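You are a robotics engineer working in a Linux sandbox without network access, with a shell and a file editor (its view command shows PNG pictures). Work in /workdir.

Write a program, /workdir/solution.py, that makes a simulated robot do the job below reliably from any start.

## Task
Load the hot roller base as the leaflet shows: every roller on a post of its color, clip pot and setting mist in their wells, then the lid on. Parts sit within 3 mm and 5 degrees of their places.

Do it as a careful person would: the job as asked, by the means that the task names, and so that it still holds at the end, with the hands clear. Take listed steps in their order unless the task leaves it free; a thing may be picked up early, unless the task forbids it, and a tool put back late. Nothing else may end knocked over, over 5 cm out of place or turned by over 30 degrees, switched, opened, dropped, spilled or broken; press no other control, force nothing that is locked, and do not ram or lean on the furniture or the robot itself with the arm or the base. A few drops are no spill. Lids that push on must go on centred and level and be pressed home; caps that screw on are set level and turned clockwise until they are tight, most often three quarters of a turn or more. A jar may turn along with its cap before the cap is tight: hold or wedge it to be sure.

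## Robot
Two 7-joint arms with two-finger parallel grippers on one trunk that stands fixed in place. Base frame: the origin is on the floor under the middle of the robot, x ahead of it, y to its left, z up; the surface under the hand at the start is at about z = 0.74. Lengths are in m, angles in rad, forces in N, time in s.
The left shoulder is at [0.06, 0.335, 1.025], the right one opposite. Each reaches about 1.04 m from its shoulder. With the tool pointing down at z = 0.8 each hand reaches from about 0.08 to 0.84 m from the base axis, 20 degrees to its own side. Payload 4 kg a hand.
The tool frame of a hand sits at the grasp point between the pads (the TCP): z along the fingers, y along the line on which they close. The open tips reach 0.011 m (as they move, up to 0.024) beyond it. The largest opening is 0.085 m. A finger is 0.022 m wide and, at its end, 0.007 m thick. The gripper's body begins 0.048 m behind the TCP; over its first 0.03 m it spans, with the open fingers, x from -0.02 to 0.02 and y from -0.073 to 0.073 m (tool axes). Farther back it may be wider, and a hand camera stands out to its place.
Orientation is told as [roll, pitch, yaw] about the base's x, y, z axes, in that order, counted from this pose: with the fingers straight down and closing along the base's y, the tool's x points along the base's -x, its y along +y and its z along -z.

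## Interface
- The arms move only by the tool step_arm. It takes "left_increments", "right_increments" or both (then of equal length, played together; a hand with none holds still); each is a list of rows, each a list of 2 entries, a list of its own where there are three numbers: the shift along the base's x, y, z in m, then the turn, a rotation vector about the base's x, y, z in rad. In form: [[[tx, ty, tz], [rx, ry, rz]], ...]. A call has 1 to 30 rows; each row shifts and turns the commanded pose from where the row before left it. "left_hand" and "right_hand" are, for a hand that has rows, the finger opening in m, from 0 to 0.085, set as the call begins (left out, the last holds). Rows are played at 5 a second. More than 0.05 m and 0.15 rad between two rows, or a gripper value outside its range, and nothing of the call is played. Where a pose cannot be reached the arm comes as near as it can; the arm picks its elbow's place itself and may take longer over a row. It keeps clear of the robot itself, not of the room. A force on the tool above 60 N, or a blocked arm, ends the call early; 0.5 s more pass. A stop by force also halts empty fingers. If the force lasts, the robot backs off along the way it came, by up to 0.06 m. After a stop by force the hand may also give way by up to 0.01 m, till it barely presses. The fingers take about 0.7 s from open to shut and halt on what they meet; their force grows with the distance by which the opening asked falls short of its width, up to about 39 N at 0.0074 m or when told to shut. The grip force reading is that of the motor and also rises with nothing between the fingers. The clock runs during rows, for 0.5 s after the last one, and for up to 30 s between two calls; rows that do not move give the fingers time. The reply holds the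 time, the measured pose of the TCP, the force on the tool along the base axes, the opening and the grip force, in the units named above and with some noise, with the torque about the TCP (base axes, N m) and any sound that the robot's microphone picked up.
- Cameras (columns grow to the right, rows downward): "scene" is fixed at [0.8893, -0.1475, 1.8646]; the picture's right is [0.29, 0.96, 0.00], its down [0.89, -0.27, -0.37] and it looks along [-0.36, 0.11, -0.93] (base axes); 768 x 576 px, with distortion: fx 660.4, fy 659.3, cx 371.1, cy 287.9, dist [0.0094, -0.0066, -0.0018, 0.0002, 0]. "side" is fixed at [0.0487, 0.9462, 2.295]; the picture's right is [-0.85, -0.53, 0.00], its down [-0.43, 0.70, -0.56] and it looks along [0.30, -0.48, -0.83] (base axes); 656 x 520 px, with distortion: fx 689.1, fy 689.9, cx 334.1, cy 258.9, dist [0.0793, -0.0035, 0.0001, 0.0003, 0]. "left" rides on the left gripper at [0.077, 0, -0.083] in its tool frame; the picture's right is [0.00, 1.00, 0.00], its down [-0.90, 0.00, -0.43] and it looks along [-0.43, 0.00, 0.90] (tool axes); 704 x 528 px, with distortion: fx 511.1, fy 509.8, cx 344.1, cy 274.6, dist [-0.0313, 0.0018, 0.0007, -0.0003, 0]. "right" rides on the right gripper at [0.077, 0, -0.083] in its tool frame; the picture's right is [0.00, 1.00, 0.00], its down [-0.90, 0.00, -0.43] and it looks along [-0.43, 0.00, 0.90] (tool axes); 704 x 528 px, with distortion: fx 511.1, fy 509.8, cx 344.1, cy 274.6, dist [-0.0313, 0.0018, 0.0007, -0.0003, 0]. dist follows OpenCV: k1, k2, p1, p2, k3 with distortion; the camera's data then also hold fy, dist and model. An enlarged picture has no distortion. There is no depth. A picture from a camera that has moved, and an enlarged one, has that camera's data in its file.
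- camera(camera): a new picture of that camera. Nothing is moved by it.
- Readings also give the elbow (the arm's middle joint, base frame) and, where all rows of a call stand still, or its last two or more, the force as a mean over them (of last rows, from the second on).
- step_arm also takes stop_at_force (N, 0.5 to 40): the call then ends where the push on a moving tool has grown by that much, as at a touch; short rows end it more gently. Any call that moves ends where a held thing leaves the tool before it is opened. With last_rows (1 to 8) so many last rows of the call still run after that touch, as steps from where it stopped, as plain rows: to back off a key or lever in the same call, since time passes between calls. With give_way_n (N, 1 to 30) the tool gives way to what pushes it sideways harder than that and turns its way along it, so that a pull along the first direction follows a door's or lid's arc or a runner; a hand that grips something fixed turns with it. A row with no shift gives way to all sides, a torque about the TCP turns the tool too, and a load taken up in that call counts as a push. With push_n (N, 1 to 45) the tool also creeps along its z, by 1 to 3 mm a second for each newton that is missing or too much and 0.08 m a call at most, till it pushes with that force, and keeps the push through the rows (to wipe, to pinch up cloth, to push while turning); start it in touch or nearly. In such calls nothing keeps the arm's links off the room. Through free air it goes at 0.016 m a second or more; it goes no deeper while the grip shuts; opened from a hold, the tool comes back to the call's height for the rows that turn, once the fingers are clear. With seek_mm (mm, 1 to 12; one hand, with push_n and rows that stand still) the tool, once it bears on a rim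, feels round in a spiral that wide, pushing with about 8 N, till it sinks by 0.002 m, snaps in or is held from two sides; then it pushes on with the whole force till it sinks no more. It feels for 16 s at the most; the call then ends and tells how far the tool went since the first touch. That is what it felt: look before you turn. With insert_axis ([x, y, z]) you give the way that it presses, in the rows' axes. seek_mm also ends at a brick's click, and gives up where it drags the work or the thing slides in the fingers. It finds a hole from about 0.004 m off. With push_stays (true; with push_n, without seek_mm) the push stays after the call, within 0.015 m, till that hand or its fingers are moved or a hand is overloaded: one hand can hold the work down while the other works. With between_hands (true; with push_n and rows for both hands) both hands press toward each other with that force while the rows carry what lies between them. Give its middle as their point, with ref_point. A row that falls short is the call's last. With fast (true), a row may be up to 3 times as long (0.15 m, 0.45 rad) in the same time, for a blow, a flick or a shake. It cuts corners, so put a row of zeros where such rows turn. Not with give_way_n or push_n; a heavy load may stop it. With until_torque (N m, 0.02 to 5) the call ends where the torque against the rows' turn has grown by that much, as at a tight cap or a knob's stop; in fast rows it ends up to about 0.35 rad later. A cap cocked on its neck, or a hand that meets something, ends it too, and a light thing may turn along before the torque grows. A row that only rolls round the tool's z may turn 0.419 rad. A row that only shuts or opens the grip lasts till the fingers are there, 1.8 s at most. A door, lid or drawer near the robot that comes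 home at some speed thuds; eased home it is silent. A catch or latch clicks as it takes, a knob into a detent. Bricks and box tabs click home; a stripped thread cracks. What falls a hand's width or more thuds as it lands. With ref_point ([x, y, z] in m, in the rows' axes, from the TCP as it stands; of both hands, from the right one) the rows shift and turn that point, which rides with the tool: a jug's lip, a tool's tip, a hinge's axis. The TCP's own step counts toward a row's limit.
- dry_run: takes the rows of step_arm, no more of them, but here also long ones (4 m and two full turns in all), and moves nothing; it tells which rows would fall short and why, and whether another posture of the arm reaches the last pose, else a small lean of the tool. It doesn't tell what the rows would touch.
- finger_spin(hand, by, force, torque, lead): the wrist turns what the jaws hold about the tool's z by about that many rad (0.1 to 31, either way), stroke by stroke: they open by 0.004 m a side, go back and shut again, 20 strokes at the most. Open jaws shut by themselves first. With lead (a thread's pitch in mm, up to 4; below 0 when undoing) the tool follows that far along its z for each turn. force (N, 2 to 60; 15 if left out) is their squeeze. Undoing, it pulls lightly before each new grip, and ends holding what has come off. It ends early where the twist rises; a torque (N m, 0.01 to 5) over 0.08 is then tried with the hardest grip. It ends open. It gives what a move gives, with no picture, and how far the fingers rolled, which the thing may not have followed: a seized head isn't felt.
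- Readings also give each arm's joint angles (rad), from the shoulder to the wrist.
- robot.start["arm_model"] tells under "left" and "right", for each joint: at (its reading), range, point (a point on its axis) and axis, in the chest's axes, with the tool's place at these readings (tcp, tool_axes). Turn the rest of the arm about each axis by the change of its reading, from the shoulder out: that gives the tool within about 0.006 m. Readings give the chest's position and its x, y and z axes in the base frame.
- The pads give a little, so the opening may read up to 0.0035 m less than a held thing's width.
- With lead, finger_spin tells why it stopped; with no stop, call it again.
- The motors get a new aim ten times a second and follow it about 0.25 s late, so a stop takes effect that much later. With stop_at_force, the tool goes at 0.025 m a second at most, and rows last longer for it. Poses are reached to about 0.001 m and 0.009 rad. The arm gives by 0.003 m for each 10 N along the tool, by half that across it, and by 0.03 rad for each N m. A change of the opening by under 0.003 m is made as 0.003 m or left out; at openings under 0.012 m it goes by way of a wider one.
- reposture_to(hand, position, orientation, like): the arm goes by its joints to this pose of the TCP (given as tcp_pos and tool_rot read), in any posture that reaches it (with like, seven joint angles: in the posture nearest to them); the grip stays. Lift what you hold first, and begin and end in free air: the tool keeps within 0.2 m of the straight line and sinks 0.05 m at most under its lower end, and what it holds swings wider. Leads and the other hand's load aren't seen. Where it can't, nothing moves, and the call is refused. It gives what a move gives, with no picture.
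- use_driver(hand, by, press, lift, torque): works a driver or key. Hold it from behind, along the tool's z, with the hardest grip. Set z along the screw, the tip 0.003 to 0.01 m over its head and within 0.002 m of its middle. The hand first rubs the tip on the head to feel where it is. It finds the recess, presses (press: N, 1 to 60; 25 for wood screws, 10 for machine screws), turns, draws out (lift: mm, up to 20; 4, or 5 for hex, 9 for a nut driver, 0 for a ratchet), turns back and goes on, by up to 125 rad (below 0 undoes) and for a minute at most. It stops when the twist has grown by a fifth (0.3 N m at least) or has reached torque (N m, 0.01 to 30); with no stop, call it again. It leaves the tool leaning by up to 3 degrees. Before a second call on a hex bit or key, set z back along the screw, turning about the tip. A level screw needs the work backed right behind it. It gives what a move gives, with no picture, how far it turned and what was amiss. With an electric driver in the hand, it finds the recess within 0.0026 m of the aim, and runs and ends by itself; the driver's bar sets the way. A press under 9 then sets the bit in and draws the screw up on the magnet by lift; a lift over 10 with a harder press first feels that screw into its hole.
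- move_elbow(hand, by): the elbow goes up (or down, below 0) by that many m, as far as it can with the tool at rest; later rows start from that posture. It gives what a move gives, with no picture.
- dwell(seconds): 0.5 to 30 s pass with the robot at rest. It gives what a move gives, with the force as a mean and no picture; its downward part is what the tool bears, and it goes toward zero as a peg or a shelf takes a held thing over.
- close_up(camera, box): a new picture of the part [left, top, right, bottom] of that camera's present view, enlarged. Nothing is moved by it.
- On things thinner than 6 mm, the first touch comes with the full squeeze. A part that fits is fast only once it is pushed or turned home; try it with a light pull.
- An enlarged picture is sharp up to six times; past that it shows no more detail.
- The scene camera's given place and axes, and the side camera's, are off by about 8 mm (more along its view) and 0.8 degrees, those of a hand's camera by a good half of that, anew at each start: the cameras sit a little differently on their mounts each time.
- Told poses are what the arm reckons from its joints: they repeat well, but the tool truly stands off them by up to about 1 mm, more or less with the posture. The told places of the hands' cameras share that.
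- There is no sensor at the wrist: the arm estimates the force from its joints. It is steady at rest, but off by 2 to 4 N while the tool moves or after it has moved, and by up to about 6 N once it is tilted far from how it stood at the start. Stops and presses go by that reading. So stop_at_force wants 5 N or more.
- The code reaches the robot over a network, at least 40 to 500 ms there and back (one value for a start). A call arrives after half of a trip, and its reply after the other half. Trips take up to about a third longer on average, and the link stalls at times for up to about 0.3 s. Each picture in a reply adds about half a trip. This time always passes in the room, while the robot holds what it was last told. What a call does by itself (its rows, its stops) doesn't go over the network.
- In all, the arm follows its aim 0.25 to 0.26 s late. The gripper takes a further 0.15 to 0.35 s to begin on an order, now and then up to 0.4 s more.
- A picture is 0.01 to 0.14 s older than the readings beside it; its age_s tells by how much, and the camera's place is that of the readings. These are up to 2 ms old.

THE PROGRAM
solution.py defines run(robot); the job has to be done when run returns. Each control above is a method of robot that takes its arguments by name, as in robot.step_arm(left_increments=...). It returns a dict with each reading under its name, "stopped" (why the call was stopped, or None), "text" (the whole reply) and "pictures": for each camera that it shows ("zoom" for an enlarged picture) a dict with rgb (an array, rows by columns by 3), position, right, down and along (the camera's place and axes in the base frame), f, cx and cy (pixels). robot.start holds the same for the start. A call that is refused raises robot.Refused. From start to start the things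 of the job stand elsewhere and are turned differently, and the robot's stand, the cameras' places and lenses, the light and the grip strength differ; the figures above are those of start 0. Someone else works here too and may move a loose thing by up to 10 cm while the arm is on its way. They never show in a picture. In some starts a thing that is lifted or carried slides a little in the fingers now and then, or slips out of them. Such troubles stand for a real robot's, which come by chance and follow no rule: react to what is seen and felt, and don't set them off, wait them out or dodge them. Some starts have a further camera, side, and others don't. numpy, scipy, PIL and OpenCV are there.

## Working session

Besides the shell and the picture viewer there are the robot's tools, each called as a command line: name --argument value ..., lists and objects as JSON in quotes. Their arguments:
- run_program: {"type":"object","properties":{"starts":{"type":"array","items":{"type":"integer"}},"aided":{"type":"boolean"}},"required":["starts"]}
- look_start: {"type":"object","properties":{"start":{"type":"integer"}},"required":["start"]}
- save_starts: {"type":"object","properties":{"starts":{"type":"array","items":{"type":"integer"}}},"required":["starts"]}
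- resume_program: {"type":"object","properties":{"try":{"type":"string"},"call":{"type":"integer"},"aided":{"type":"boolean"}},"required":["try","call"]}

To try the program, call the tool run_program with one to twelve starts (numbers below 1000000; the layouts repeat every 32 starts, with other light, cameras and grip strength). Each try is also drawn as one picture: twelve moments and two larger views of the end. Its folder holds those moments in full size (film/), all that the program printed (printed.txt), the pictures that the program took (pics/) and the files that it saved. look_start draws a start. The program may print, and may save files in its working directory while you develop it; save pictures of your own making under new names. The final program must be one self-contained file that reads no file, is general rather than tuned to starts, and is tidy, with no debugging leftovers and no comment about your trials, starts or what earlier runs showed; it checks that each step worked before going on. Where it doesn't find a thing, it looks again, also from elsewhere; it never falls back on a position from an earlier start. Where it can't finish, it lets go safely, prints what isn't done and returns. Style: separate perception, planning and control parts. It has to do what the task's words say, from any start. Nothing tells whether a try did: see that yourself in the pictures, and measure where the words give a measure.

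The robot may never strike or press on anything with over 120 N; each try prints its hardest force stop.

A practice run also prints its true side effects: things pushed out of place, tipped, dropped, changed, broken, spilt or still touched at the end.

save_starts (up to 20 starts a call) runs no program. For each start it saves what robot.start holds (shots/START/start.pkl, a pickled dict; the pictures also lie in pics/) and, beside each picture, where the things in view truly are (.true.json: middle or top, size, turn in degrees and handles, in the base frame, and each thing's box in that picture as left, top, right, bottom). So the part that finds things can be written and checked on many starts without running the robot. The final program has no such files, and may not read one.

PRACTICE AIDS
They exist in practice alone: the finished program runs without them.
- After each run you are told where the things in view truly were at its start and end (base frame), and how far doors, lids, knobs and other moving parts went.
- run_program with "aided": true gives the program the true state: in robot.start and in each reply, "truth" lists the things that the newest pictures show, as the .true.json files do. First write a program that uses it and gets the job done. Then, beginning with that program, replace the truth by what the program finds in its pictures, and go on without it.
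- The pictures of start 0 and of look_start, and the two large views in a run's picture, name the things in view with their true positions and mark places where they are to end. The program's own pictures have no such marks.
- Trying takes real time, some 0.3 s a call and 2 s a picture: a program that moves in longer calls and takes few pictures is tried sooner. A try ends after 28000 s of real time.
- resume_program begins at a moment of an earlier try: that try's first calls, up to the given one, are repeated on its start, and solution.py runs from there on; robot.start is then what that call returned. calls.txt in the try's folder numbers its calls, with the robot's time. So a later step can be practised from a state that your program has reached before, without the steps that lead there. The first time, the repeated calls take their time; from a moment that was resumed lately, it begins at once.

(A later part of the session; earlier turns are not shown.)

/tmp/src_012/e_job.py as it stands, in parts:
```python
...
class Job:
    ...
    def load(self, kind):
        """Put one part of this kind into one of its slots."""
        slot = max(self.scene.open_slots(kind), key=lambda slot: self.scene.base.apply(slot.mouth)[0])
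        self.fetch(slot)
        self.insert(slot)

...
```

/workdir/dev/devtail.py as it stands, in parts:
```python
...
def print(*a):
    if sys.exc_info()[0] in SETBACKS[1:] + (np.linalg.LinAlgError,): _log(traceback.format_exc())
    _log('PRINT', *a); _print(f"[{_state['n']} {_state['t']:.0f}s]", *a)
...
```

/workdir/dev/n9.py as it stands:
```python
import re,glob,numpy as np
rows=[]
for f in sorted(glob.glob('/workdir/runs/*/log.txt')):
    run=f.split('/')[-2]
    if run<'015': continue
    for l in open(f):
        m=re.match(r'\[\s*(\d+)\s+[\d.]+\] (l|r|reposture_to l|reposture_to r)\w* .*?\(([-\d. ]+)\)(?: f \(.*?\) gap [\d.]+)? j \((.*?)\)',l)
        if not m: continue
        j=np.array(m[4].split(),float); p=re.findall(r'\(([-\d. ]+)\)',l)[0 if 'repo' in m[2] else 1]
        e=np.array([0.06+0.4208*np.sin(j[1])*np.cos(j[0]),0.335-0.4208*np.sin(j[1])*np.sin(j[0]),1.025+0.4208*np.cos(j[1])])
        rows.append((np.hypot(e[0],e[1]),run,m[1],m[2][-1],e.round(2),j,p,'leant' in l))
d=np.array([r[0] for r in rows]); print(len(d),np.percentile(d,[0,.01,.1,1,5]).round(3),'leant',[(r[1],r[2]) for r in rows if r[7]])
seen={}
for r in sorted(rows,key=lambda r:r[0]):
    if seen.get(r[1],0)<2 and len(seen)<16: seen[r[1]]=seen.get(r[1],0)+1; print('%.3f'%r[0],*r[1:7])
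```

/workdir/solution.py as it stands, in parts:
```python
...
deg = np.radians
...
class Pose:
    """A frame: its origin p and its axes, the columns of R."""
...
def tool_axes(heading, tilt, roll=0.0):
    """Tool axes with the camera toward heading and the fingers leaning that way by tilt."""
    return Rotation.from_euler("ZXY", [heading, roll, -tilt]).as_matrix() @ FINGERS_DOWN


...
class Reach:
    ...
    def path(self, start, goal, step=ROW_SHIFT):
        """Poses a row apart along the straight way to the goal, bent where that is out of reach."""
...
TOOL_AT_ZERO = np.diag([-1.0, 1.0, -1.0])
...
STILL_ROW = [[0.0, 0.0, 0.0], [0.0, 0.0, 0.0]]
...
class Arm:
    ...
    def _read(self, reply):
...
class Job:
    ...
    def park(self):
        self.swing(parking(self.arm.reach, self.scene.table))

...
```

View /workdir/start0/pics/000_side.png

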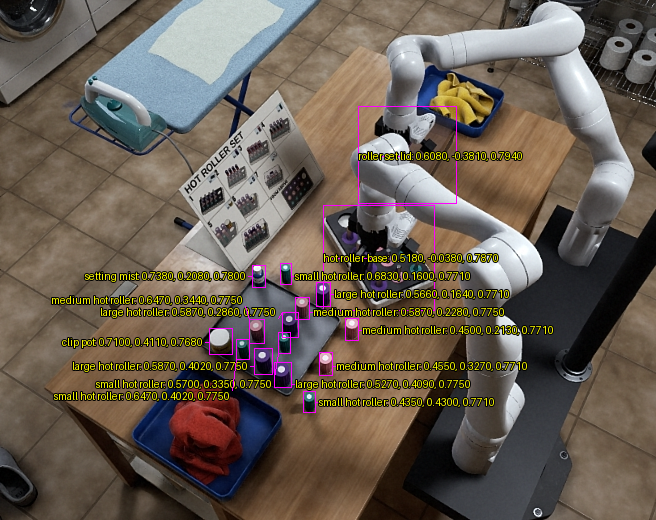

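```bash
cd /workdir; ls runs/034_start234 runs/035_start234 runs/036_start234; cat runs/033_start234/printed.txt; grep -c . runs/*/log.txt | wc -l; grep -h -A3 REFUSED runs/0[123]*/log.txt | grep -E "REFUSED|reposture_to|^\[ *[0-9]+ +[0-9.]+\] [lr] " | cut -c1-170 | head -80
```

```text
runs/034_start234:
calls.txt
film
film.png
printed.txt
solution.py

runs/035_start234:
calls.txt
film
film.png
printed.txt
solution.py

runs/036_start234:
calls.txt
film
film.png
printed.txt
solution.py
the large roller: it slipped out of the fingers; trying again
the large roller: there is no room to put a fallen part down; trying again
the large roller: the left arm was stopped: stopped in row 7 (left hand): the arm was blocked (forearm on the robot's body); the commanded pose is now the measured one; trying again
putting it back: the left arm was stopped: stopped (left hand): the arm was blocked (forearm on the robot's body); the commanded pose is now the measured one
The base is loaded and the lid is on.
86
[ 44   83.8] REFUSED reposture_to it found no way there; nothing moved
[ 45   85.4] l e (0.5 0.9 0.2) 4  (549.4 408.8 999.8) f (-2.9 0.3 -0.1) gap 0.0364 j (1.9 -0.5 1.8 1.9 0.8 0.8 -0.3)  
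[ 46   86.6] l e (1.0 0.8 0.6) 3  (551.1 408.1 926.1) f (-1.4 0.5 -0.6) gap 0.0364 j (2.1 -0.5 2.0 2.0 1.0 0.5 -0.5)  
[ 47   87.6] l e (0.7 1.0 0.2) 2  (550.3 408.4 922.6) f (-2.5 1.2 0.9) gap 0.0364 j (2.1 -0.5 2.1 2.0 1.0 0.5 -0.5)  
[160  270.6] REFUSED reposture_to it found no way there; nothing moved
[161  276.1] l e (0.4 -0.6 0.8) 22  (437.3 -249.7 1000.3) f (-5.2 1.8 2.9) gap 0.0368 j (1.3 0.7 0.1 1.9 2.4 0.9 -2.8)  
[162  277.3] l e (0.3 -0.1 0.8) 3  (436.9 -251.1 925.9) f (-6.1 1.1 3.5) gap 0.0368 j (1.2 0.9 -0.1 1.9 2.4 1.1 -2.9)  
[163  279.1] l e (0.6 -0.2 0.7) 6  (437.3 -251.7 819.7) f (-5.3 0.9 3.3) gap 0.0368 j (1.1 1.2 -0.3 1.9 2.5 1.3 -2.8)  
[276  454.9] REFUSED reposture_to it found no way there; nothing moved
[277  461.5] l e (0.6 1.5 -1.4) 25  (407.3 -251.4 999.5) f (-4.0 1.7 1.8) gap 0.0304 j (1.2 0.6 0.1 2.0 2.7 0.7 -2.9)  
[278  462.7] l e (0.4 2.0 -2.0) 3  (405.3 -253.3 927.0) f (-4.4 1.1 1.8) gap 0.0304 j (1.1 0.8 -0.2 2.0 2.7 0.9 -2.9)  
[279  464.5] l e (-0.1 1.3 -1.9) 6  (405.1 -254.5 821.7) f (-5.1 0.6 2.8) gap 0.0304 j (0.9 1.1 -0.4 2.0 2.8 1.2 -2.7)  
[534  915.6] REFUSED reposture_to it found no way there; nothing moved
[535  921.5] l e (0.0 -0.2 0.4) 23  (369.8 -255.4 999.4) f (-4.7 1.0 1.0) gap 0.0248 j (1.2 0.6 -0.1 2.0 2.5 0.8 -2.7)  
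[536  922.7] l e (-0.4 -0.3 0.5) 3  (368.8 -256.5 927.7) f (-4.5 0.4 2.4) gap 0.0248 j (1.1 0.8 -0.3 2.0 2.6 1.0 -2.8)  
[537  924.5] l e (-0.2 -0.2 1.0) 6  (369.5 -256.3 822.1) f (-4.3 1.4 1.0) gap 0.0248 j (1.0 1.1 -0.4 2.0 2.7 1.2 -2.8)  
[679 1167.0] REFUSED reposture_to it found no way there; nothing moved
[680 1171.5] l e (0.7 -0.5 1.1) 19  (574.0 162.2 1000.7) f (-3.2 0.6 1.8) gap 0.0295 j (-0.5 0.7 -0.3 1.9 -1.3 1.1 2.4)  
[681 1173.0] l e (0.3 -0.6 0.5) 4  (571.5 160.9 919.1) f (-4.6 1.5 1.5) gap 0.0295 j (-0.5 0.8 -0.3 1.9 -1.4 1.0 2.6)  
[682 1174.8] l e (0.2 -1.1 0.6) 6  (571.8 160.5 813.7) f (-3.1 1.1 0.9) gap 0.0295 j (-0.4 1.1 -0.3 1.9 -1.4 1.0 2.9)  
[119  266.1] REFUSED reposture_to it found no way there; nothing moved
[120  271.7] l e (0.8 -0.2 0.6) 22  (416.3 -50.6 999.0) f (-2.2 -1.1 0.6) gap 0.0361 j (-0.4 0.8 -1.3 1.9 -0.1 0.5 1.3)  
[121  273.1] l e (0.6 0.2 0.0) 3  (414.3 -49.7 927.2) f (-1.7 -1.7 1.3) gap 0.0361 j (-0.4 1.0 -1.2 2.0 -0.0 0.3 1.3)  
[122  275.0] l e (0.7 -0.7 0.4) 6  (414.5 -50.9 821.9) f (-2.5 -0.2 1.1) gap 0.0361 j (-0.3 1.2 -1.0 2.0 0.1 0.1 1.4)  
[249  516.2] REFUSED reposture_to it found no way there; nothing moved
[250  520.8] l e (0.7 0.8 1.5) 17  (380.5 -23.5 1001.0) f (-1.0 -1.0 -1.2) gap 0.0364 j (-0.1 0.7 -1.2 1.6 -2.9 -1.1 1.1)  
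[251  522.3] l e (0.6 0.8 0.7) 4  (379.8 -24.4 911.0) f (-1.2 -1.5 -0.4) gap 0.0364 j (-0.1 0.9 -1.2 1.7 -2.7 -0.9 1.0)  
[252  524.5] l e (0.4 0.4 0.5) 6  (379.7 -24.7 805.5) f (-0.2 -1.8 -0.7) gap 0.0364 j (-0.0 1.0 -1.0 1.8 -2.5 -0.7 1.0)  
[440  962.8] REFUSED reposture_to it found no way there; nothing moved
[441  967.2] l e (-2.1 -2.4 0.7) 17  (419.9 113.6 999.8) f (1.5 -0.8 -1.4) gap 0.0291 j (0.3 0.3 -0.4 1.6 -3.0 -1.2 -2.2)  
[442  968.8] l e (-2.3 -3.1 0.9) 4  (419.7 113.7 912.8) f (0.4 -3.4 -2.1) gap 0.0291 j (0.3 0.5 -0.4 1.8 -2.9 -1.0 -2.2)  
[443  970.8] l e (-2.9 -2.9 0.2) 6  (419.3 114.6 805.8) f (-1.6 -0.6 0.7) gap 0.0291 j (0.3 0.6 -0.4 1.9 -2.7 -0.7 -2.4)  
[503 1102.0] REFUSED reposture_to it found no way there; nothing moved
[504 1106.8] l e (-1.1 1.1 0.7) 19  (417.4 -170.9 1000.1) f (0.0 -1.8 2.6) gap 0.0308 j (-0.2 1.2 -1.4 1.8 0.3 0.1 1.0)  
[505 1108.2] l e (-2.0 0.8 0.5) 3  (416.2 -171.3 925.9) f (-0.7 -0.7 3.9) gap 0.0308 j (-0.2 1.4 -1.3 1.9 0.4 0.1 1.1)  
[506 1110.1] l e (-1.6 0.6 0.0) 6  (417.4 -171.1 819.5) f (-0.4 -0.6 2.7) gap 0.0308 j (-0.2 1.6 -1.2 1.8 0.5 0.0 1.2)  
[934 1930.5] REFUSED reposture_to it found no way there; nothing moved
[935 1936.3] l e (0.7 -0.8 -0.2) 24  (419.5 -172.7 999.3) f (0.8 -0.4 2.5) gap 0.0297 j (-0.2 1.4 -1.5 1.8 0.9 0.2 0.6)  
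[936 1938.0] l e (0.4 -0.5 0.2) 4  (417.5 -171.6 918.6) f (-0.2 -0.4 2.0) gap 0.0297 j (-0.2 1.5 -1.4 1.9 0.9 0.1 0.7)  
[937 1940.0] l e (1.0 -0.5 -0.1) 6  (418.4 -171.9 812.0) f (0.6 -1.5 3.0) gap 0.0297 j (-0.2 1.8 -1.3 1.8 1.0 0.1 0.8)  
[815 1758.5] REFUSED reposture_to it found no way there; nothing moved
[816 1764.4] l e (0.3 0.6 0.2) 20  (435.0 490.7 1000.9) f (2.3 -3.0 -2.4) gap 0.0364 j (-1.4 0.5 -0.3 2.1 -1.1 1.2 2.5)  
[817 1766.0] l e (-0.3 0.1 -0.8) 4  (434.9 492.2 907.0) f (3.0 -3.3 -2.1) gap 0.0364 j (-1.4 0.8 -0.3 2.1 -1.2 1.0 2.8)  
[818 1768.0] l e (0.3 -0.1 -0.1) 6  (436.2 492.6 802.6) f (2.8 -2.1 -2.6) gap 0.0364 j (-1.4 1.0 -0.3 2.1 -1.3 0.9 3.1)  
[880 1911.8] REFUSED reposture_to it found no way there; nothing moved
[881 1917.8] l e (0.6 -0.3 0.9) 24  (369.7 -47.6 1001.2) f (2.7 -0.9 -2.5) gap 0.0364 j (1.1 0.4 -0.0 1.6 -2.6 -1.1 -1.6)  
[882 1919.5] l e (0.2 -0.1 0.5) 4  (368.0 -46.2 912.3) f (1.5 -1.5 -1.6) gap 0.0364 j (1.1 0.5 -0.0 1.8 -2.5 -0.9 -1.8)  
[883 1921.7] l e (0.5 1.1 0.5) 6  (368.7 -45.2 806.6) f (2.0 -1.5 -2.8) gap 0.0364 j (1.2 0.7 0.1 1.9 -2.4 -0.6 -2.0)  
[1160 2479.1] REFUSED reposture_to it found no way there; nothing moved
[1161 2484.0] l e (-1.0 0.2 0.3) 19  (386.2 254.0 1000.3) f (0.1 0.5 -1.5) gap 0.0244 j (0.8 0.6 -0.5 2.2 1.1 1.7 -3.0)  
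[1162 2485.8] l e (-1.0 0.3 -0.6) 3  (385.4 255.8 924.5) f (2.2 0.7 -1.9) gap 0.0244 j (1.2 0.8 0.0 2.3 1.1 1.3 -3.1)  
[1163 2487.8] l e (-1.0 0.7 0.3) 6  (385.5 256.0 820.2) f (2.6 0.9 0.0) gap 0.0244 j (1.5 1.2 0.5 2.2 1.0 0.8 -3.1)  
[1300 2766.0] REFUSED reposture_to it found no way there; nothing moved
[1301 2769.1] l e (-38.0 -59.1 0.0) 23  (532.5 395.7 999.1) f (1.1 -0.9 -0.1) gap 0.0244 j (-0.6 1.1 -1.7 1.2 1.2 2.0 3.1)  left hand out of reach, approached as far as t
[1302 2775.4] reposture_to left (509.4 361.4 1000.4) j (-0.1 0.2 -0.1 1.9 0.1 0.7 2.9) 
[1354 2918.4] REFUSED reposture_to it found no way there; nothing moved
[1355 2923.1] l e (0.4 -1.0 0.5) 18  (377.0 586.7 1000.1) f (1.6 2.1 -1.2) gap 0.0248 j (1.0 1.3 1.6 2.2 2.9 -0.5 1.9)  
[1356 2924.5] l e (-0.2 -0.4 0.4) 3  (374.0 589.0 926.4) f (3.2 1.4 -3.1) gap 0.0248 j (0.9 1.5 1.5 2.2 2.7 -0.4 2.0)  
[1357 2926.5] l e (-0.4 -1.3 0.5) 6  (374.5 587.5 820.6) f (1.9 2.6 0.0) gap 0.0248 j (0.9 1.7 1.3 2.2 2.5 -0.4 1.8)  
[1580 3401.9] REFUSED reposture_to it found no way there; nothing moved
[1581 3406.8] l e (-0.9 -1.1 0.6) 19  (576.5 472.3 1000.7) f (2.1 -1.9 -0.9) gap 0.03 j (1.0 0.7 1.2 2.0 0.5 0.4 -1.5)  
[1582 3408.2] l e (-1.1 -1.4 -0.1) 3  (577.7 473.5 923.0) f (1.7 0.4 -3.4) gap 0.03 j (0.9 0.9 1.1 2.0 0.5 0.2 -1.6)  
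[1583 3410.2] l e (-1.4 -0.5 -0.1) 6  (577.7 474.7 817.7) f (2.9 0.6 -1.9) gap 0.03 j (0.9 1.2 1.1 2.1 0.3 0.0 -1.7)  
[113  199.3] REFUSED reposture_to it found no way there; nothing moved
[114  207.6] reposture_to left (419.3 141.7 1000.9) j (1.6 -0.0 1.1 2.1 0.0 0.6 0.0) 
[115  211.3] reposture_to left (416.7 13.0 1000.2) j (0.8 0.2 0.0 1.9 -0.0 0.6 0.0) 
[116  212.8] l e (-0.3 0.9 0.7) 3  (417.9 14.4 928.7) f (1.6 -1.3 0.0) gap 0.037 j (0.7 0.3 0.0 2.0 -0.0 0.4 0.0)  
[169  292.2] REFUSED reposture_to it found no way there; nothing moved
[170  301.2] reposture_to left (547.6 325.5 1000.5) j (0.0 0.2 0.0 1.9 -0.0 0.6 0.0) 
[170  301.2] REFUSED reposture_to it found no way there; nothing moved
[171  305.3] l e (0.2 0.8 -0.6) 10  (419.9 483.7 1000.2) f (1.5 -1.2 -0.6) gap 0.037 j (-1.7 0.7 -0.6 2.2 -1.1 1.1 2.6)  
[172  306.6] l e (0.8 -0.5 -1.0) 3  (419.6 481.5 925.9) f (-0.1 -1.7 0.7) gap 0.037 j (-1.6 0.9 -0.6 2.2 -1.1 1.0 2.8)  
[173  308.3] l e (0.7 0.4 -1.1) 6  (419.0 483.8 820.2) f (1.0 -1.3 0.8) gap 0.037 j (-1.7 1.3 -0.6 2.1 -1.0 0.8 2.9)  
[212  375.0] REFUSED reposture_to it found no way there; nothing moved
[213  379.6] reposture_to left (505.8 87.4 1034.4) j (0.5 0.2 -0.0 1.8 0.0 0.7 0.0) 
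[213  379.6] REFUSED reposture_to it found no way there; nothing moved
[214  383.3] l e (-1.3 -0.3 0.5) 10  (544.7 173.6 1000.3) f (-0.5 1.3 1.8) gap 0.0848 j (0.1 1.0 -0.3 0.6 0.1 2.0 -0.4)  
[215  384.6] l e (-2.6 -0.3 100.5) 4  (544.7 173.6 1000.3) f (-0.5 1.5 1.7) gap 0.0495 j (0.1 1.0 -0.3 0.6 0.1 2.0 -0.4)  left hand out of reach, approached as far as the
[276  497.4] REFUSED reposture_to it found no way there; nothing moved
[277  501.1] reposture_to left (498.6 53.3 1000.3) j (0.6 0.3 0.0 1.8 -0.0 0.6 0.0) 
```

```bash
cd /workdir; cat > dev/n10.py <<'E'
import json,numpy as np,cv2,re,glob
c=json.load(open('start0/pics/000_side.json'))
print({k:c[k] for k in c if k!='model'})
pos=np.array(c['position']);R=np.array([c['right'],c['down'],c['along']]).T
K=np.array([[c['f'] if 'f' in c else c['fx'],0,c['cx']],[0,c['fy'],c['cy']],[0,0,1]])
def hit(u,v,z):
    x=cv2.undistortPoints(np.array([[[u,v]]],float),K,np.array(c['dist']))[0,0]
    d=R@np.array([*x,1]); return pos+d*(z-pos[2])/d[2]
for p in ((573,370),(562,366),(586,374),(473,458),(578,250)): print(p,hit(*p,0.74).round(3))
E
python3 dev/n10.py; python3 dev/n9.py; python3 - <<'E'
import pickle
s=pickle.load(open('/workdir/shots/0/start.pkl','rb'))
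import json
print(json.dumps(s['arm_model']['left'])[:1800])
E
```

```text
{'position': [0.0487, 0.9462, 2.295], 'right': [-0.8507, -0.5256, 0.0], 'down': [-0.434, 0.7025, -0.5641], 'along': [0.2965, -0.4799, -0.8257], 'f': 689.1, 'cx': 334.1, 'cy': 258.9, 'fy': 689.9, 'dist': [0.0793, -0.0035, 0.0001, 0.0003, 0], 'age_s': 0.086}
(573, 370) [-0.06   0.015  0.74 ]
(562, 366) [-0.034  0.019  0.74 ]
(586, 374) [-0.09   0.009  0.74 ]
(473, 458) [0.053 0.341 0.74 ]
(578, 250) [ 0.056 -0.333  0.74 ]
16042 [0.019 0.041 0.084 0.142 0.214] leant []
0.019 018_start97 206 l [0.02 0.01 1.29] [ 1.7  0.9  1.4  1.8 -0.6  1.  -0.7] 455.0 48.8 926.2
0.041 017_start77 278 l [0.02 0.04 1.32] [ 1.7  0.8  1.   2.  -1.7 -0.4  0.6] 558.0 53.2 999.9
0.041 017_start77 285 l [0.02 0.04 1.32] [ 1.7  0.8  1.   2.  -1.7 -0.5  0.6] 558.9 53.5 1000.6
0.053 015_start43 1167 l [ 0.05 -0.02  1.25] [ 1.6  1.   0.7  2.3  0.9  0.8 -2.8] 385.1 256.0 899.4
0.061 018_start96 156 l [0.05 0.03 1.32] [ 1.6  0.8  1.1  1.6 -0.5  0.9 -0.7] 467.7 -51.1 923.2
0.071 015_start43 1168 l [0.03 0.07 1.35] [ 1.7  0.7  0.7  2.3  1.   1.1 -2.6] 385.1 255.6 999.8
0.083 015_start32 30 l [0.05 0.06 1.35] [ 1.6  0.7  0.6  1.5  0.5  1.  -1.7] 428.5 -77.0 965.3
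0.083 017_start71 30 l [0.05 0.06 1.35] [ 1.6  0.7  0.7  1.5  0.4  1.  -1.7] 444.2 -65.2 965.4
0.083 018_start106 30 l [0.05 0.06 1.35] [ 1.6  0.7  0.6  1.6  0.5  1.  -1.8] 435.8 -35.9 966.1
0.083 020_start130 30 l [0.05 0.06 1.35] [ 1.6  0.7  0.5  1.6  0.6  1.  -1.8] 408.1 -79.7 964.7
0.084 018_start96 159 l [0.08 0.01 1.29] [ 1.5  0.9  1.1  1.5 -0.5  0.8 -0.7] 516.5 -39.2 894.4
0.084 018_start97 209 l [0.08 0.01 1.29] [ 1.5  0.9  1.3  1.8 -0.7  0.9 -0.6] 499.5 72.3 897.6
0.084 032_start99 346 l [0.08 0.01 1.29] [ 1.5  0.9  1.4  1.7 -0.5  1.1 -1.1] 465.0 119.1 912.9
0.084 032_start99 348 l [0.08 0.01 1.29] [ 1.5  0.9  1.4  1.7 -0.5  1.1 -1.1] 465.1 119.2 920.6
0.088 017_start78 28 l [0.08 0.03 1.32] [ 1.5  0.8  0.8  1.4  0.3  1.  -1.5] 526.2 -53.3 964.3
0.088 018_start111 95 r [0.08 0.03 1.32] [ 1.5  0.8  0.4  1.2  0.5  1.1 -1.6] 421.9 196.2 960.6
0.088 020_start142 30 l [0.08 0.03 1.32] [ 1.5  0.8  0.7  1.4  0.3  1.  -1.6] 514.0 -43.0 965.1
0.102 017_start76 30 l [0.08 0.06 1.35] [ 1.5  0.7  0.8  1.5  0.4  0.9 -1.7] 485.2 -21.2 965.2
0.102 018_start103 30 l [0.08 0.06 1.35] [ 1.5  0.7  0.4  1.5  0.6  1.  -1.9] 441.4 -68.4 965.9
0.102 020_start131 41 l [0.08 0.06 1.35] [ 1.5  0.7  0.9  1.6  0.3  0.9 -1.7] 503.1 60.6 964.3
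0.102 020_start161 30 l [0.08 0.06 1.35] [ 1.5  0.7  0.7  1.6  0.5  1.  -1.8] 469.0 -1.7 965.7
{"at": [0.02531, 0.19635, -0.41818, 1.53676, 0.08011, 1.42367, 2.69426], "range": [[-3.05433, 3.05433], [-2.19911, 2.19911], [-3.05433, 3.05433], [0.03491, 2.53073], [-3.05433, 3.05433], [-2.04204, 2.04204], [-3.05433, 3.05433]], "point": [[0.06, 0.33, -0.1284], [0.0601, 0.3354, 0.0], [0.1013, 0.3407, 0.2063], [0.1397, 0.3339, 0.4132], [0.3229, 0.2388, 0.3835], [0.4173, 0.1933, 0.3681], [0.4175, 0.193, 0.2007]], "axis": [[0.0, 0.0, -1.0], [0.0253, 0.9997, 0.0], [0.1951, -0.0049, 0.9808], [0.4213, 0.9034, -0.0793], [0.8918, -0.4286, -0.1449], [0.4332, 0.9013, 0.0], [0.0016, -0.0008, -1.0]], "slides": [false, false, false, false, false, false, false], "tcp": [0.4177, 0.1929, 0.0586], "tool_axes": [[-1.0, 0.0006, -0.0016], [0.0006, 1.0, -0.0008], [0.0016, -0.0008, -1.0]]}
```

```bash
cd /workdir; f(){ awk -v a=$2 -v b=$3 '{n=substr($0,2,index($0,"]")-2); split(n,x," "); if (x[1]+0>=a && x[1]+0<=b) print}' runs/$1/log.txt | grep -E "REFUSED|reposture_to|\] [lr] |PRINT|choose " | sed -E 's/ e \([^)]*\)//; s/ f \([^)]*\)//' | cut -c1-130; echo; }; f 018_start97 201 209; f 018_start96 151 159; f 032_start99 340 348; f 015_start32 24 31; f 018_start111 90 96
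```

```text
[201  321.0] l 9 F (428.1 536.7 795.5) gap 0.044 j (-0.3 0.6 0.1 2.3 -0.8 -0.2 0.4)  
[203  323.7] l 5  (428.2 536.6 795.9) gap 0.0304 j (-0.3 0.6 0.1 2.3 -0.8 -0.2 0.4)  
[204  325.9] l 7  (428.7 536.3 926.6) gap 0.0304 j (0.6 0.4 1.2 2.2 -0.5 0.4 0.1)  
[206  330.0] l 14  (455.0 48.8 926.2) gap 0.0304 j (1.7 0.9 1.4 1.8 -0.6 1.0 -0.7)  
[208  331.8] l 3  (500.8 72.7 927.3) gap 0.0304 j (1.5 0.8 1.3 1.7 -0.6 0.9 -0.6)  
[209  333.1] l 3  (499.5 72.3 897.6) gap 0.0304 j (1.5 0.9 1.3 1.8 -0.7 0.9 -0.6)  

[151  206.7] l 8 F (646.5 342.4 796.4) gap 0.0444 j (0.6 0.9 0.8 1.7 -0.7 0.4 -0.2)  
[153  208.8] l 5  (645.9 342.5 796.3) gap 0.0308 j (0.6 0.9 0.8 1.7 -0.7 0.4 -0.1)  
[154  210.7] l 7  (646.3 342.7 923.1) gap 0.0308 j (0.7 0.7 1.0 1.6 -0.6 0.7 -0.2)  
[156  214.0] l 12  (467.7 -51.1 923.2) gap 0.0308 j (1.6 0.8 1.1 1.6 -0.5 0.9 -0.7)  
[158  215.4] l 3  (517.4 -37.7 922.5) gap 0.0308 j (1.5 0.8 1.1 1.5 -0.5 0.9 -0.7)  
[159  216.6] l 3  (516.5 -39.2 894.4) gap 0.0308 j (1.5 0.9 1.1 1.5 -0.5 0.8 -0.7)  

[341  456.9] l 4  (620.1 9.8 913.2) gap 0.0496 j (1.1 1.2 1.2 0.8 -0.6 1.5 -1.4)  
[342  458.7] l 6  (465.7 58.8 912.5) gap 0.0496 j (1.5 1.0 1.3 1.5 -0.5 1.2 -1.3)  
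[344  460.8] l 6  (593.9 -37.9 912.7) gap 0.0492 j (1.1 1.2 1.2 0.7 -0.6 1.6 -1.5)  
[346  463.1] l 7  (465.0 119.1 912.9) gap 0.0492 j (1.5 0.9 1.4 1.7 -0.5 1.1 -1.1)  
[348  464.4] l 2  (465.1 119.2 920.6) gap 0.0492 j (1.5 0.9 1.4 1.7 -0.5 1.1 -1.1)  

[ 24   55.5] l 7  (502.9 56.0 965.2) gap 0.0853 j (-0.6 0.8 -1.2 1.9 0.1 0.5 1.0)  
[ 26   57.9] l 8  (496.6 -22.0 988.3) gap 0.0853 j (0.5 0.4 -0.2 1.7 0.2 0.7 -0.1)  
[ 28   60.4] l 8  (560.4 -40.7 985.6) gap 0.0853 j (0.7 0.8 -0.0 0.9 0.1 1.4 -0.7)  
[ 30   62.7] l 7  (428.5 -77.0 965.3) gap 0.0853 j (1.6 0.7 0.6 1.5 0.5 1.0 -1.7)  

[ 91  196.3] r 7  (707.8 -329.6 1094.6) gap 0.085 j (-0.1 0.5 -0.2 1.1 0.1 1.1 -0.1)  
[ 93  199.7] r 8  (571.0 -112.5 1094.9) gap 0.085 j (0.1 0.3 -0.4 1.5 0.2 1.0 -0.1)  
[ 95  204.6] r 11  (421.9 196.2 960.6) gap 0.085 j (1.5 0.8 0.4 1.2 0.5 1.1 -1.6)  
```

```bash
cd /workdir; cat > dev/probe2.py <<'E'

def run(robot):
    job = Job(robot); arm = job.arms[1]
    job.arm = arm; job.park()
    arm = job.arms[0]; job.arm = arm; reach = arm.reach
    def show(tag, r):
        arm._read(r)
        e = np.array(r['left_elbow'])
        print(tag, r['time_s'], r['left_tcp_pos'], np.round(r['left_tool_rot'], 3), np.round(r['left_joint angles'], 2), e, 'room %.3f' % np.hypot(e[0] + 0.06, e[1]), r['stopped'], [l for l in r['text'].split('\n') if not l.startswith(('left_', 'right_', 'chest', 'time', 'truth')) and l.strip()][:2])
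    def repo(goal, like):
        show('repo', robot.reposture_to(hand='left', position=goal.p.tolist(), like=like, orientation=Rotation.from_matrix(goal.R @ TOOL_AT_ZERO).as_euler("xyz").tolist()))
    a = Pose([0.43, 0.5, 0.97], tool_axes(deg(20), deg(25)))
    repo(a, [0.6, 0.4, 1.2, 2.2, -0.5, 0.4, 0.1])
    b = Pose([0.47, 0.05, 0.97], tool_axes(deg(15), deg(25)))
    for _ in range(8):
        poses = reach.path(arm.pose, b)[:3]
        rows = [[(q.p - p.p).tolist(), Rotation.from_matrix(q.R @ p.R.T).as_rotvec().tolist()] for p, q in zip([arm.pose] + poses, poses)]
        r = robot.step_arm(left_increments=rows + [STILL_ROW]); show('step', r)
        if np.hypot(r['left_elbow'][0] + 0.06, r['left_elbow'][1]) < 0.2:
            show('elbow', robot.move_elbow(hand='left', by=0.15))
        if len(poses) < 3: break
    show('elbow', robot.move_elbow(hand='left', by=0.15))
    show('elbow', robot.move_elbow(hand='left', by=0.15))
    show('down', robot.move_elbow(hand='left', by=-0.03))
    show('elbow', robot.move_elbow(hand='left', by=0.15))
E
cat src/[a-e]_*.py dev/probe2.py > solution.py
```

```text
(no output)
```

run_program --starts '[0]' --aided true

```text
start 0: the program ran to its end; ended at 29 s after 11 calls; force stops 0; side effects: none; picture: runs/039_start0/film.png
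truly, at the start (base frame, m): hot roller base middle [0.518, -0.038, 0.787], turned -32.0 degrees; large hot roller middle [0.587, 0.286, 0.775], turned -90.0 degrees; large hot roller middle [0.527, 0.409, 0.775], turned -153.0 degrees; large hot roller middle [0.566, 0.164, 0.771], turned -171.0 degrees; large hot roller middle [0.587, 0.402, 0.775], turned -90.0 degrees; medium hot roller middle [0.647, 0.344, 0.775], turned -90.0 degrees; medium hot roller middle [0.45, 0.213, 0.771], turned 92.0 degrees; medium hot roller middle [0.455, 0.327, 0.771], turned 1.0 degrees; medium hot roller middle [0.587, 0.228, 0.775], turned -90.0 degrees; small hot roller middle [0.57, 0.335, 0.775], turned -34.0 degrees; small hot roller middle [0.647, 0.402, 0.775], turned -90.0 degrees; small hot roller middle [0.435, 0.43, 0.771], turned -164.0 degrees; small hot roller middle [0.683, 0.16, 0.771], turned 33.0 degrees; clip pot middle [0.71, 0.411, 0.768], turned -19.0 degrees; setting mist middle [0.738, 0.208, 0.78], turned 26.0 degrees; roller set lid middle [0.608, -0.381, 0.794], turned -86.0 degrees
truly, at the end (base frame, m): hot roller base middle [0.518, -0.038, 0.787], turned -32.0 degrees; large hot roller middle [0.587, 0.286, 0.775], turned -90.0 degrees; large hot roller middle [0.527, 0.409, 0.775], turned -153.0 degrees; large hot roller middle [0.566, 0.164, 0.771], turned -171.0 degrees; large hot roller middle [0.587, 0.402, 0.775], turned -90.0 degrees; medium hot roller middle [0.647, 0.344, 0.775], turned -90.0 degrees; medium hot roller middle [0.45, 0.213, 0.771], turned 92.0 degrees; medium hot roller middle [0.455, 0.327, 0.771], turned 1.0 degrees; medium hot roller middle [0.587, 0.228, 0.775], turned -90.0 degrees; small hot roller middle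 [0.57, 0.335, 0.775], turned -34.0 degrees; small hot roller middle [0.647, 0.402, 0.775], turned -90.0 degrees; small hot roller middle [0.435, 0.43, 0.771], turned -164.0 degrees; small hot roller middle [0.683, 0.16, 0.771], turned 33.0 degrees; clip pot middle [0.71, 0.411, 0.768], turned -19.0 degrees; setting mist middle [0.738, 0.208, 0.78], turned 26.0 degrees; roller set lid middle [0.608, -0.381, 0.794], turned -86.0 degrees
repo 14.9 [0.4296, 0.5003, 0.97] [-2.000e-03  4.360e-01 -2.796e+00] [ 0.53  0.09  1.1   2.19 -0.34  0.5   0.46] [0.1009 0.316  1.4431] room 0.355 None []
step 16.7 [0.4399, 0.3869, 0.9702] [-0.004  0.44  -2.815] [ 0.89  0.    0.97  2.24  0.23  0.48 -0.43] [0.07   0.3309 1.446 ] room 0.356 None ["left joints allow a turn about the tool's z of: [4.538, -2.618]"]
step 18.0 [0.4497, 0.2753, 0.9701] [ 0.     0.44  -2.835] [ 1.16  0.09  0.9   2.18  0.32  0.56 -0.83] [0.084  0.2951 1.4441] room 0.328 None ["left joints allow a turn about the tool's z of: [4.014, -3.84]"]
step 19.5 [0.4601, 0.1624, 0.9699] [ 2.000e-03  4.380e-01 -2.855e+00] [ 1.27  0.25  0.78  2.01  0.23  0.66 -0.99] [0.099  0.2289 1.431 ] room 0.279 None ["left joints allow a turn about the tool's z of: [4.363, -3.491]"]
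step 21.1 [0.4699, 0.0502, 0.9699] [ 0.     0.433 -2.88 ] [ 1.34  0.43  0.71  1.76  0.1   0.79 -1.03] [0.1088 0.156  1.4049] room 0.230 None ["left joints allow a turn about the tool's z of: [4.712, -3.142]"]
step 22.0 [0.4699, 0.0501, 0.9699] [ 0.     0.433 -2.878] [ 1.34  0.43  0.71  1.76  0.1   0.79 -1.03] [0.1088 0.156  1.4049] room 0.230 None ["left joints allow a turn about the tool's z of: [4.712, -3.142]"]
elbow 23.2 [0.4698, 0.05, 0.9699] [ 0.     0.433 -2.878] [ 1.24  0.41  0.58  1.76  0.2   0.8  -1.12] [0.1209 0.17   1.4091] room 0.248 None ['left hand out of reach, approached as far as the arm can: row 1']
elbow 24.7 [0.4702, 0.0502, 0.97] [ 0.     0.433 -2.878] [ 0.96  0.38  0.18  1.75  0.42  0.85 -1.31] [0.154  0.2049 1.4151] room 0.296 None ['left hand out of reach, approached as far as the arm can: row 1']
down 27.1 [0.4701, 0.0504, 0.9699] [ 0.     0.433 -2.878] [ 1.5   0.51  1.    1.77 -0.12  0.8  -0.82] [0.0821 0.1211 1.389 ] room 0.187 None []
elbow 29.2 [0.4701, 0.0503, 0.97] [ 0.     0.433 -2.878] [ 1.06  0.38  0.31  1.75  0.35  0.83 -1.25] [0.1429 0.1941 1.4141] room 0.281 None ['left hand out of reach, approached as far as the arm can: row 1']
```

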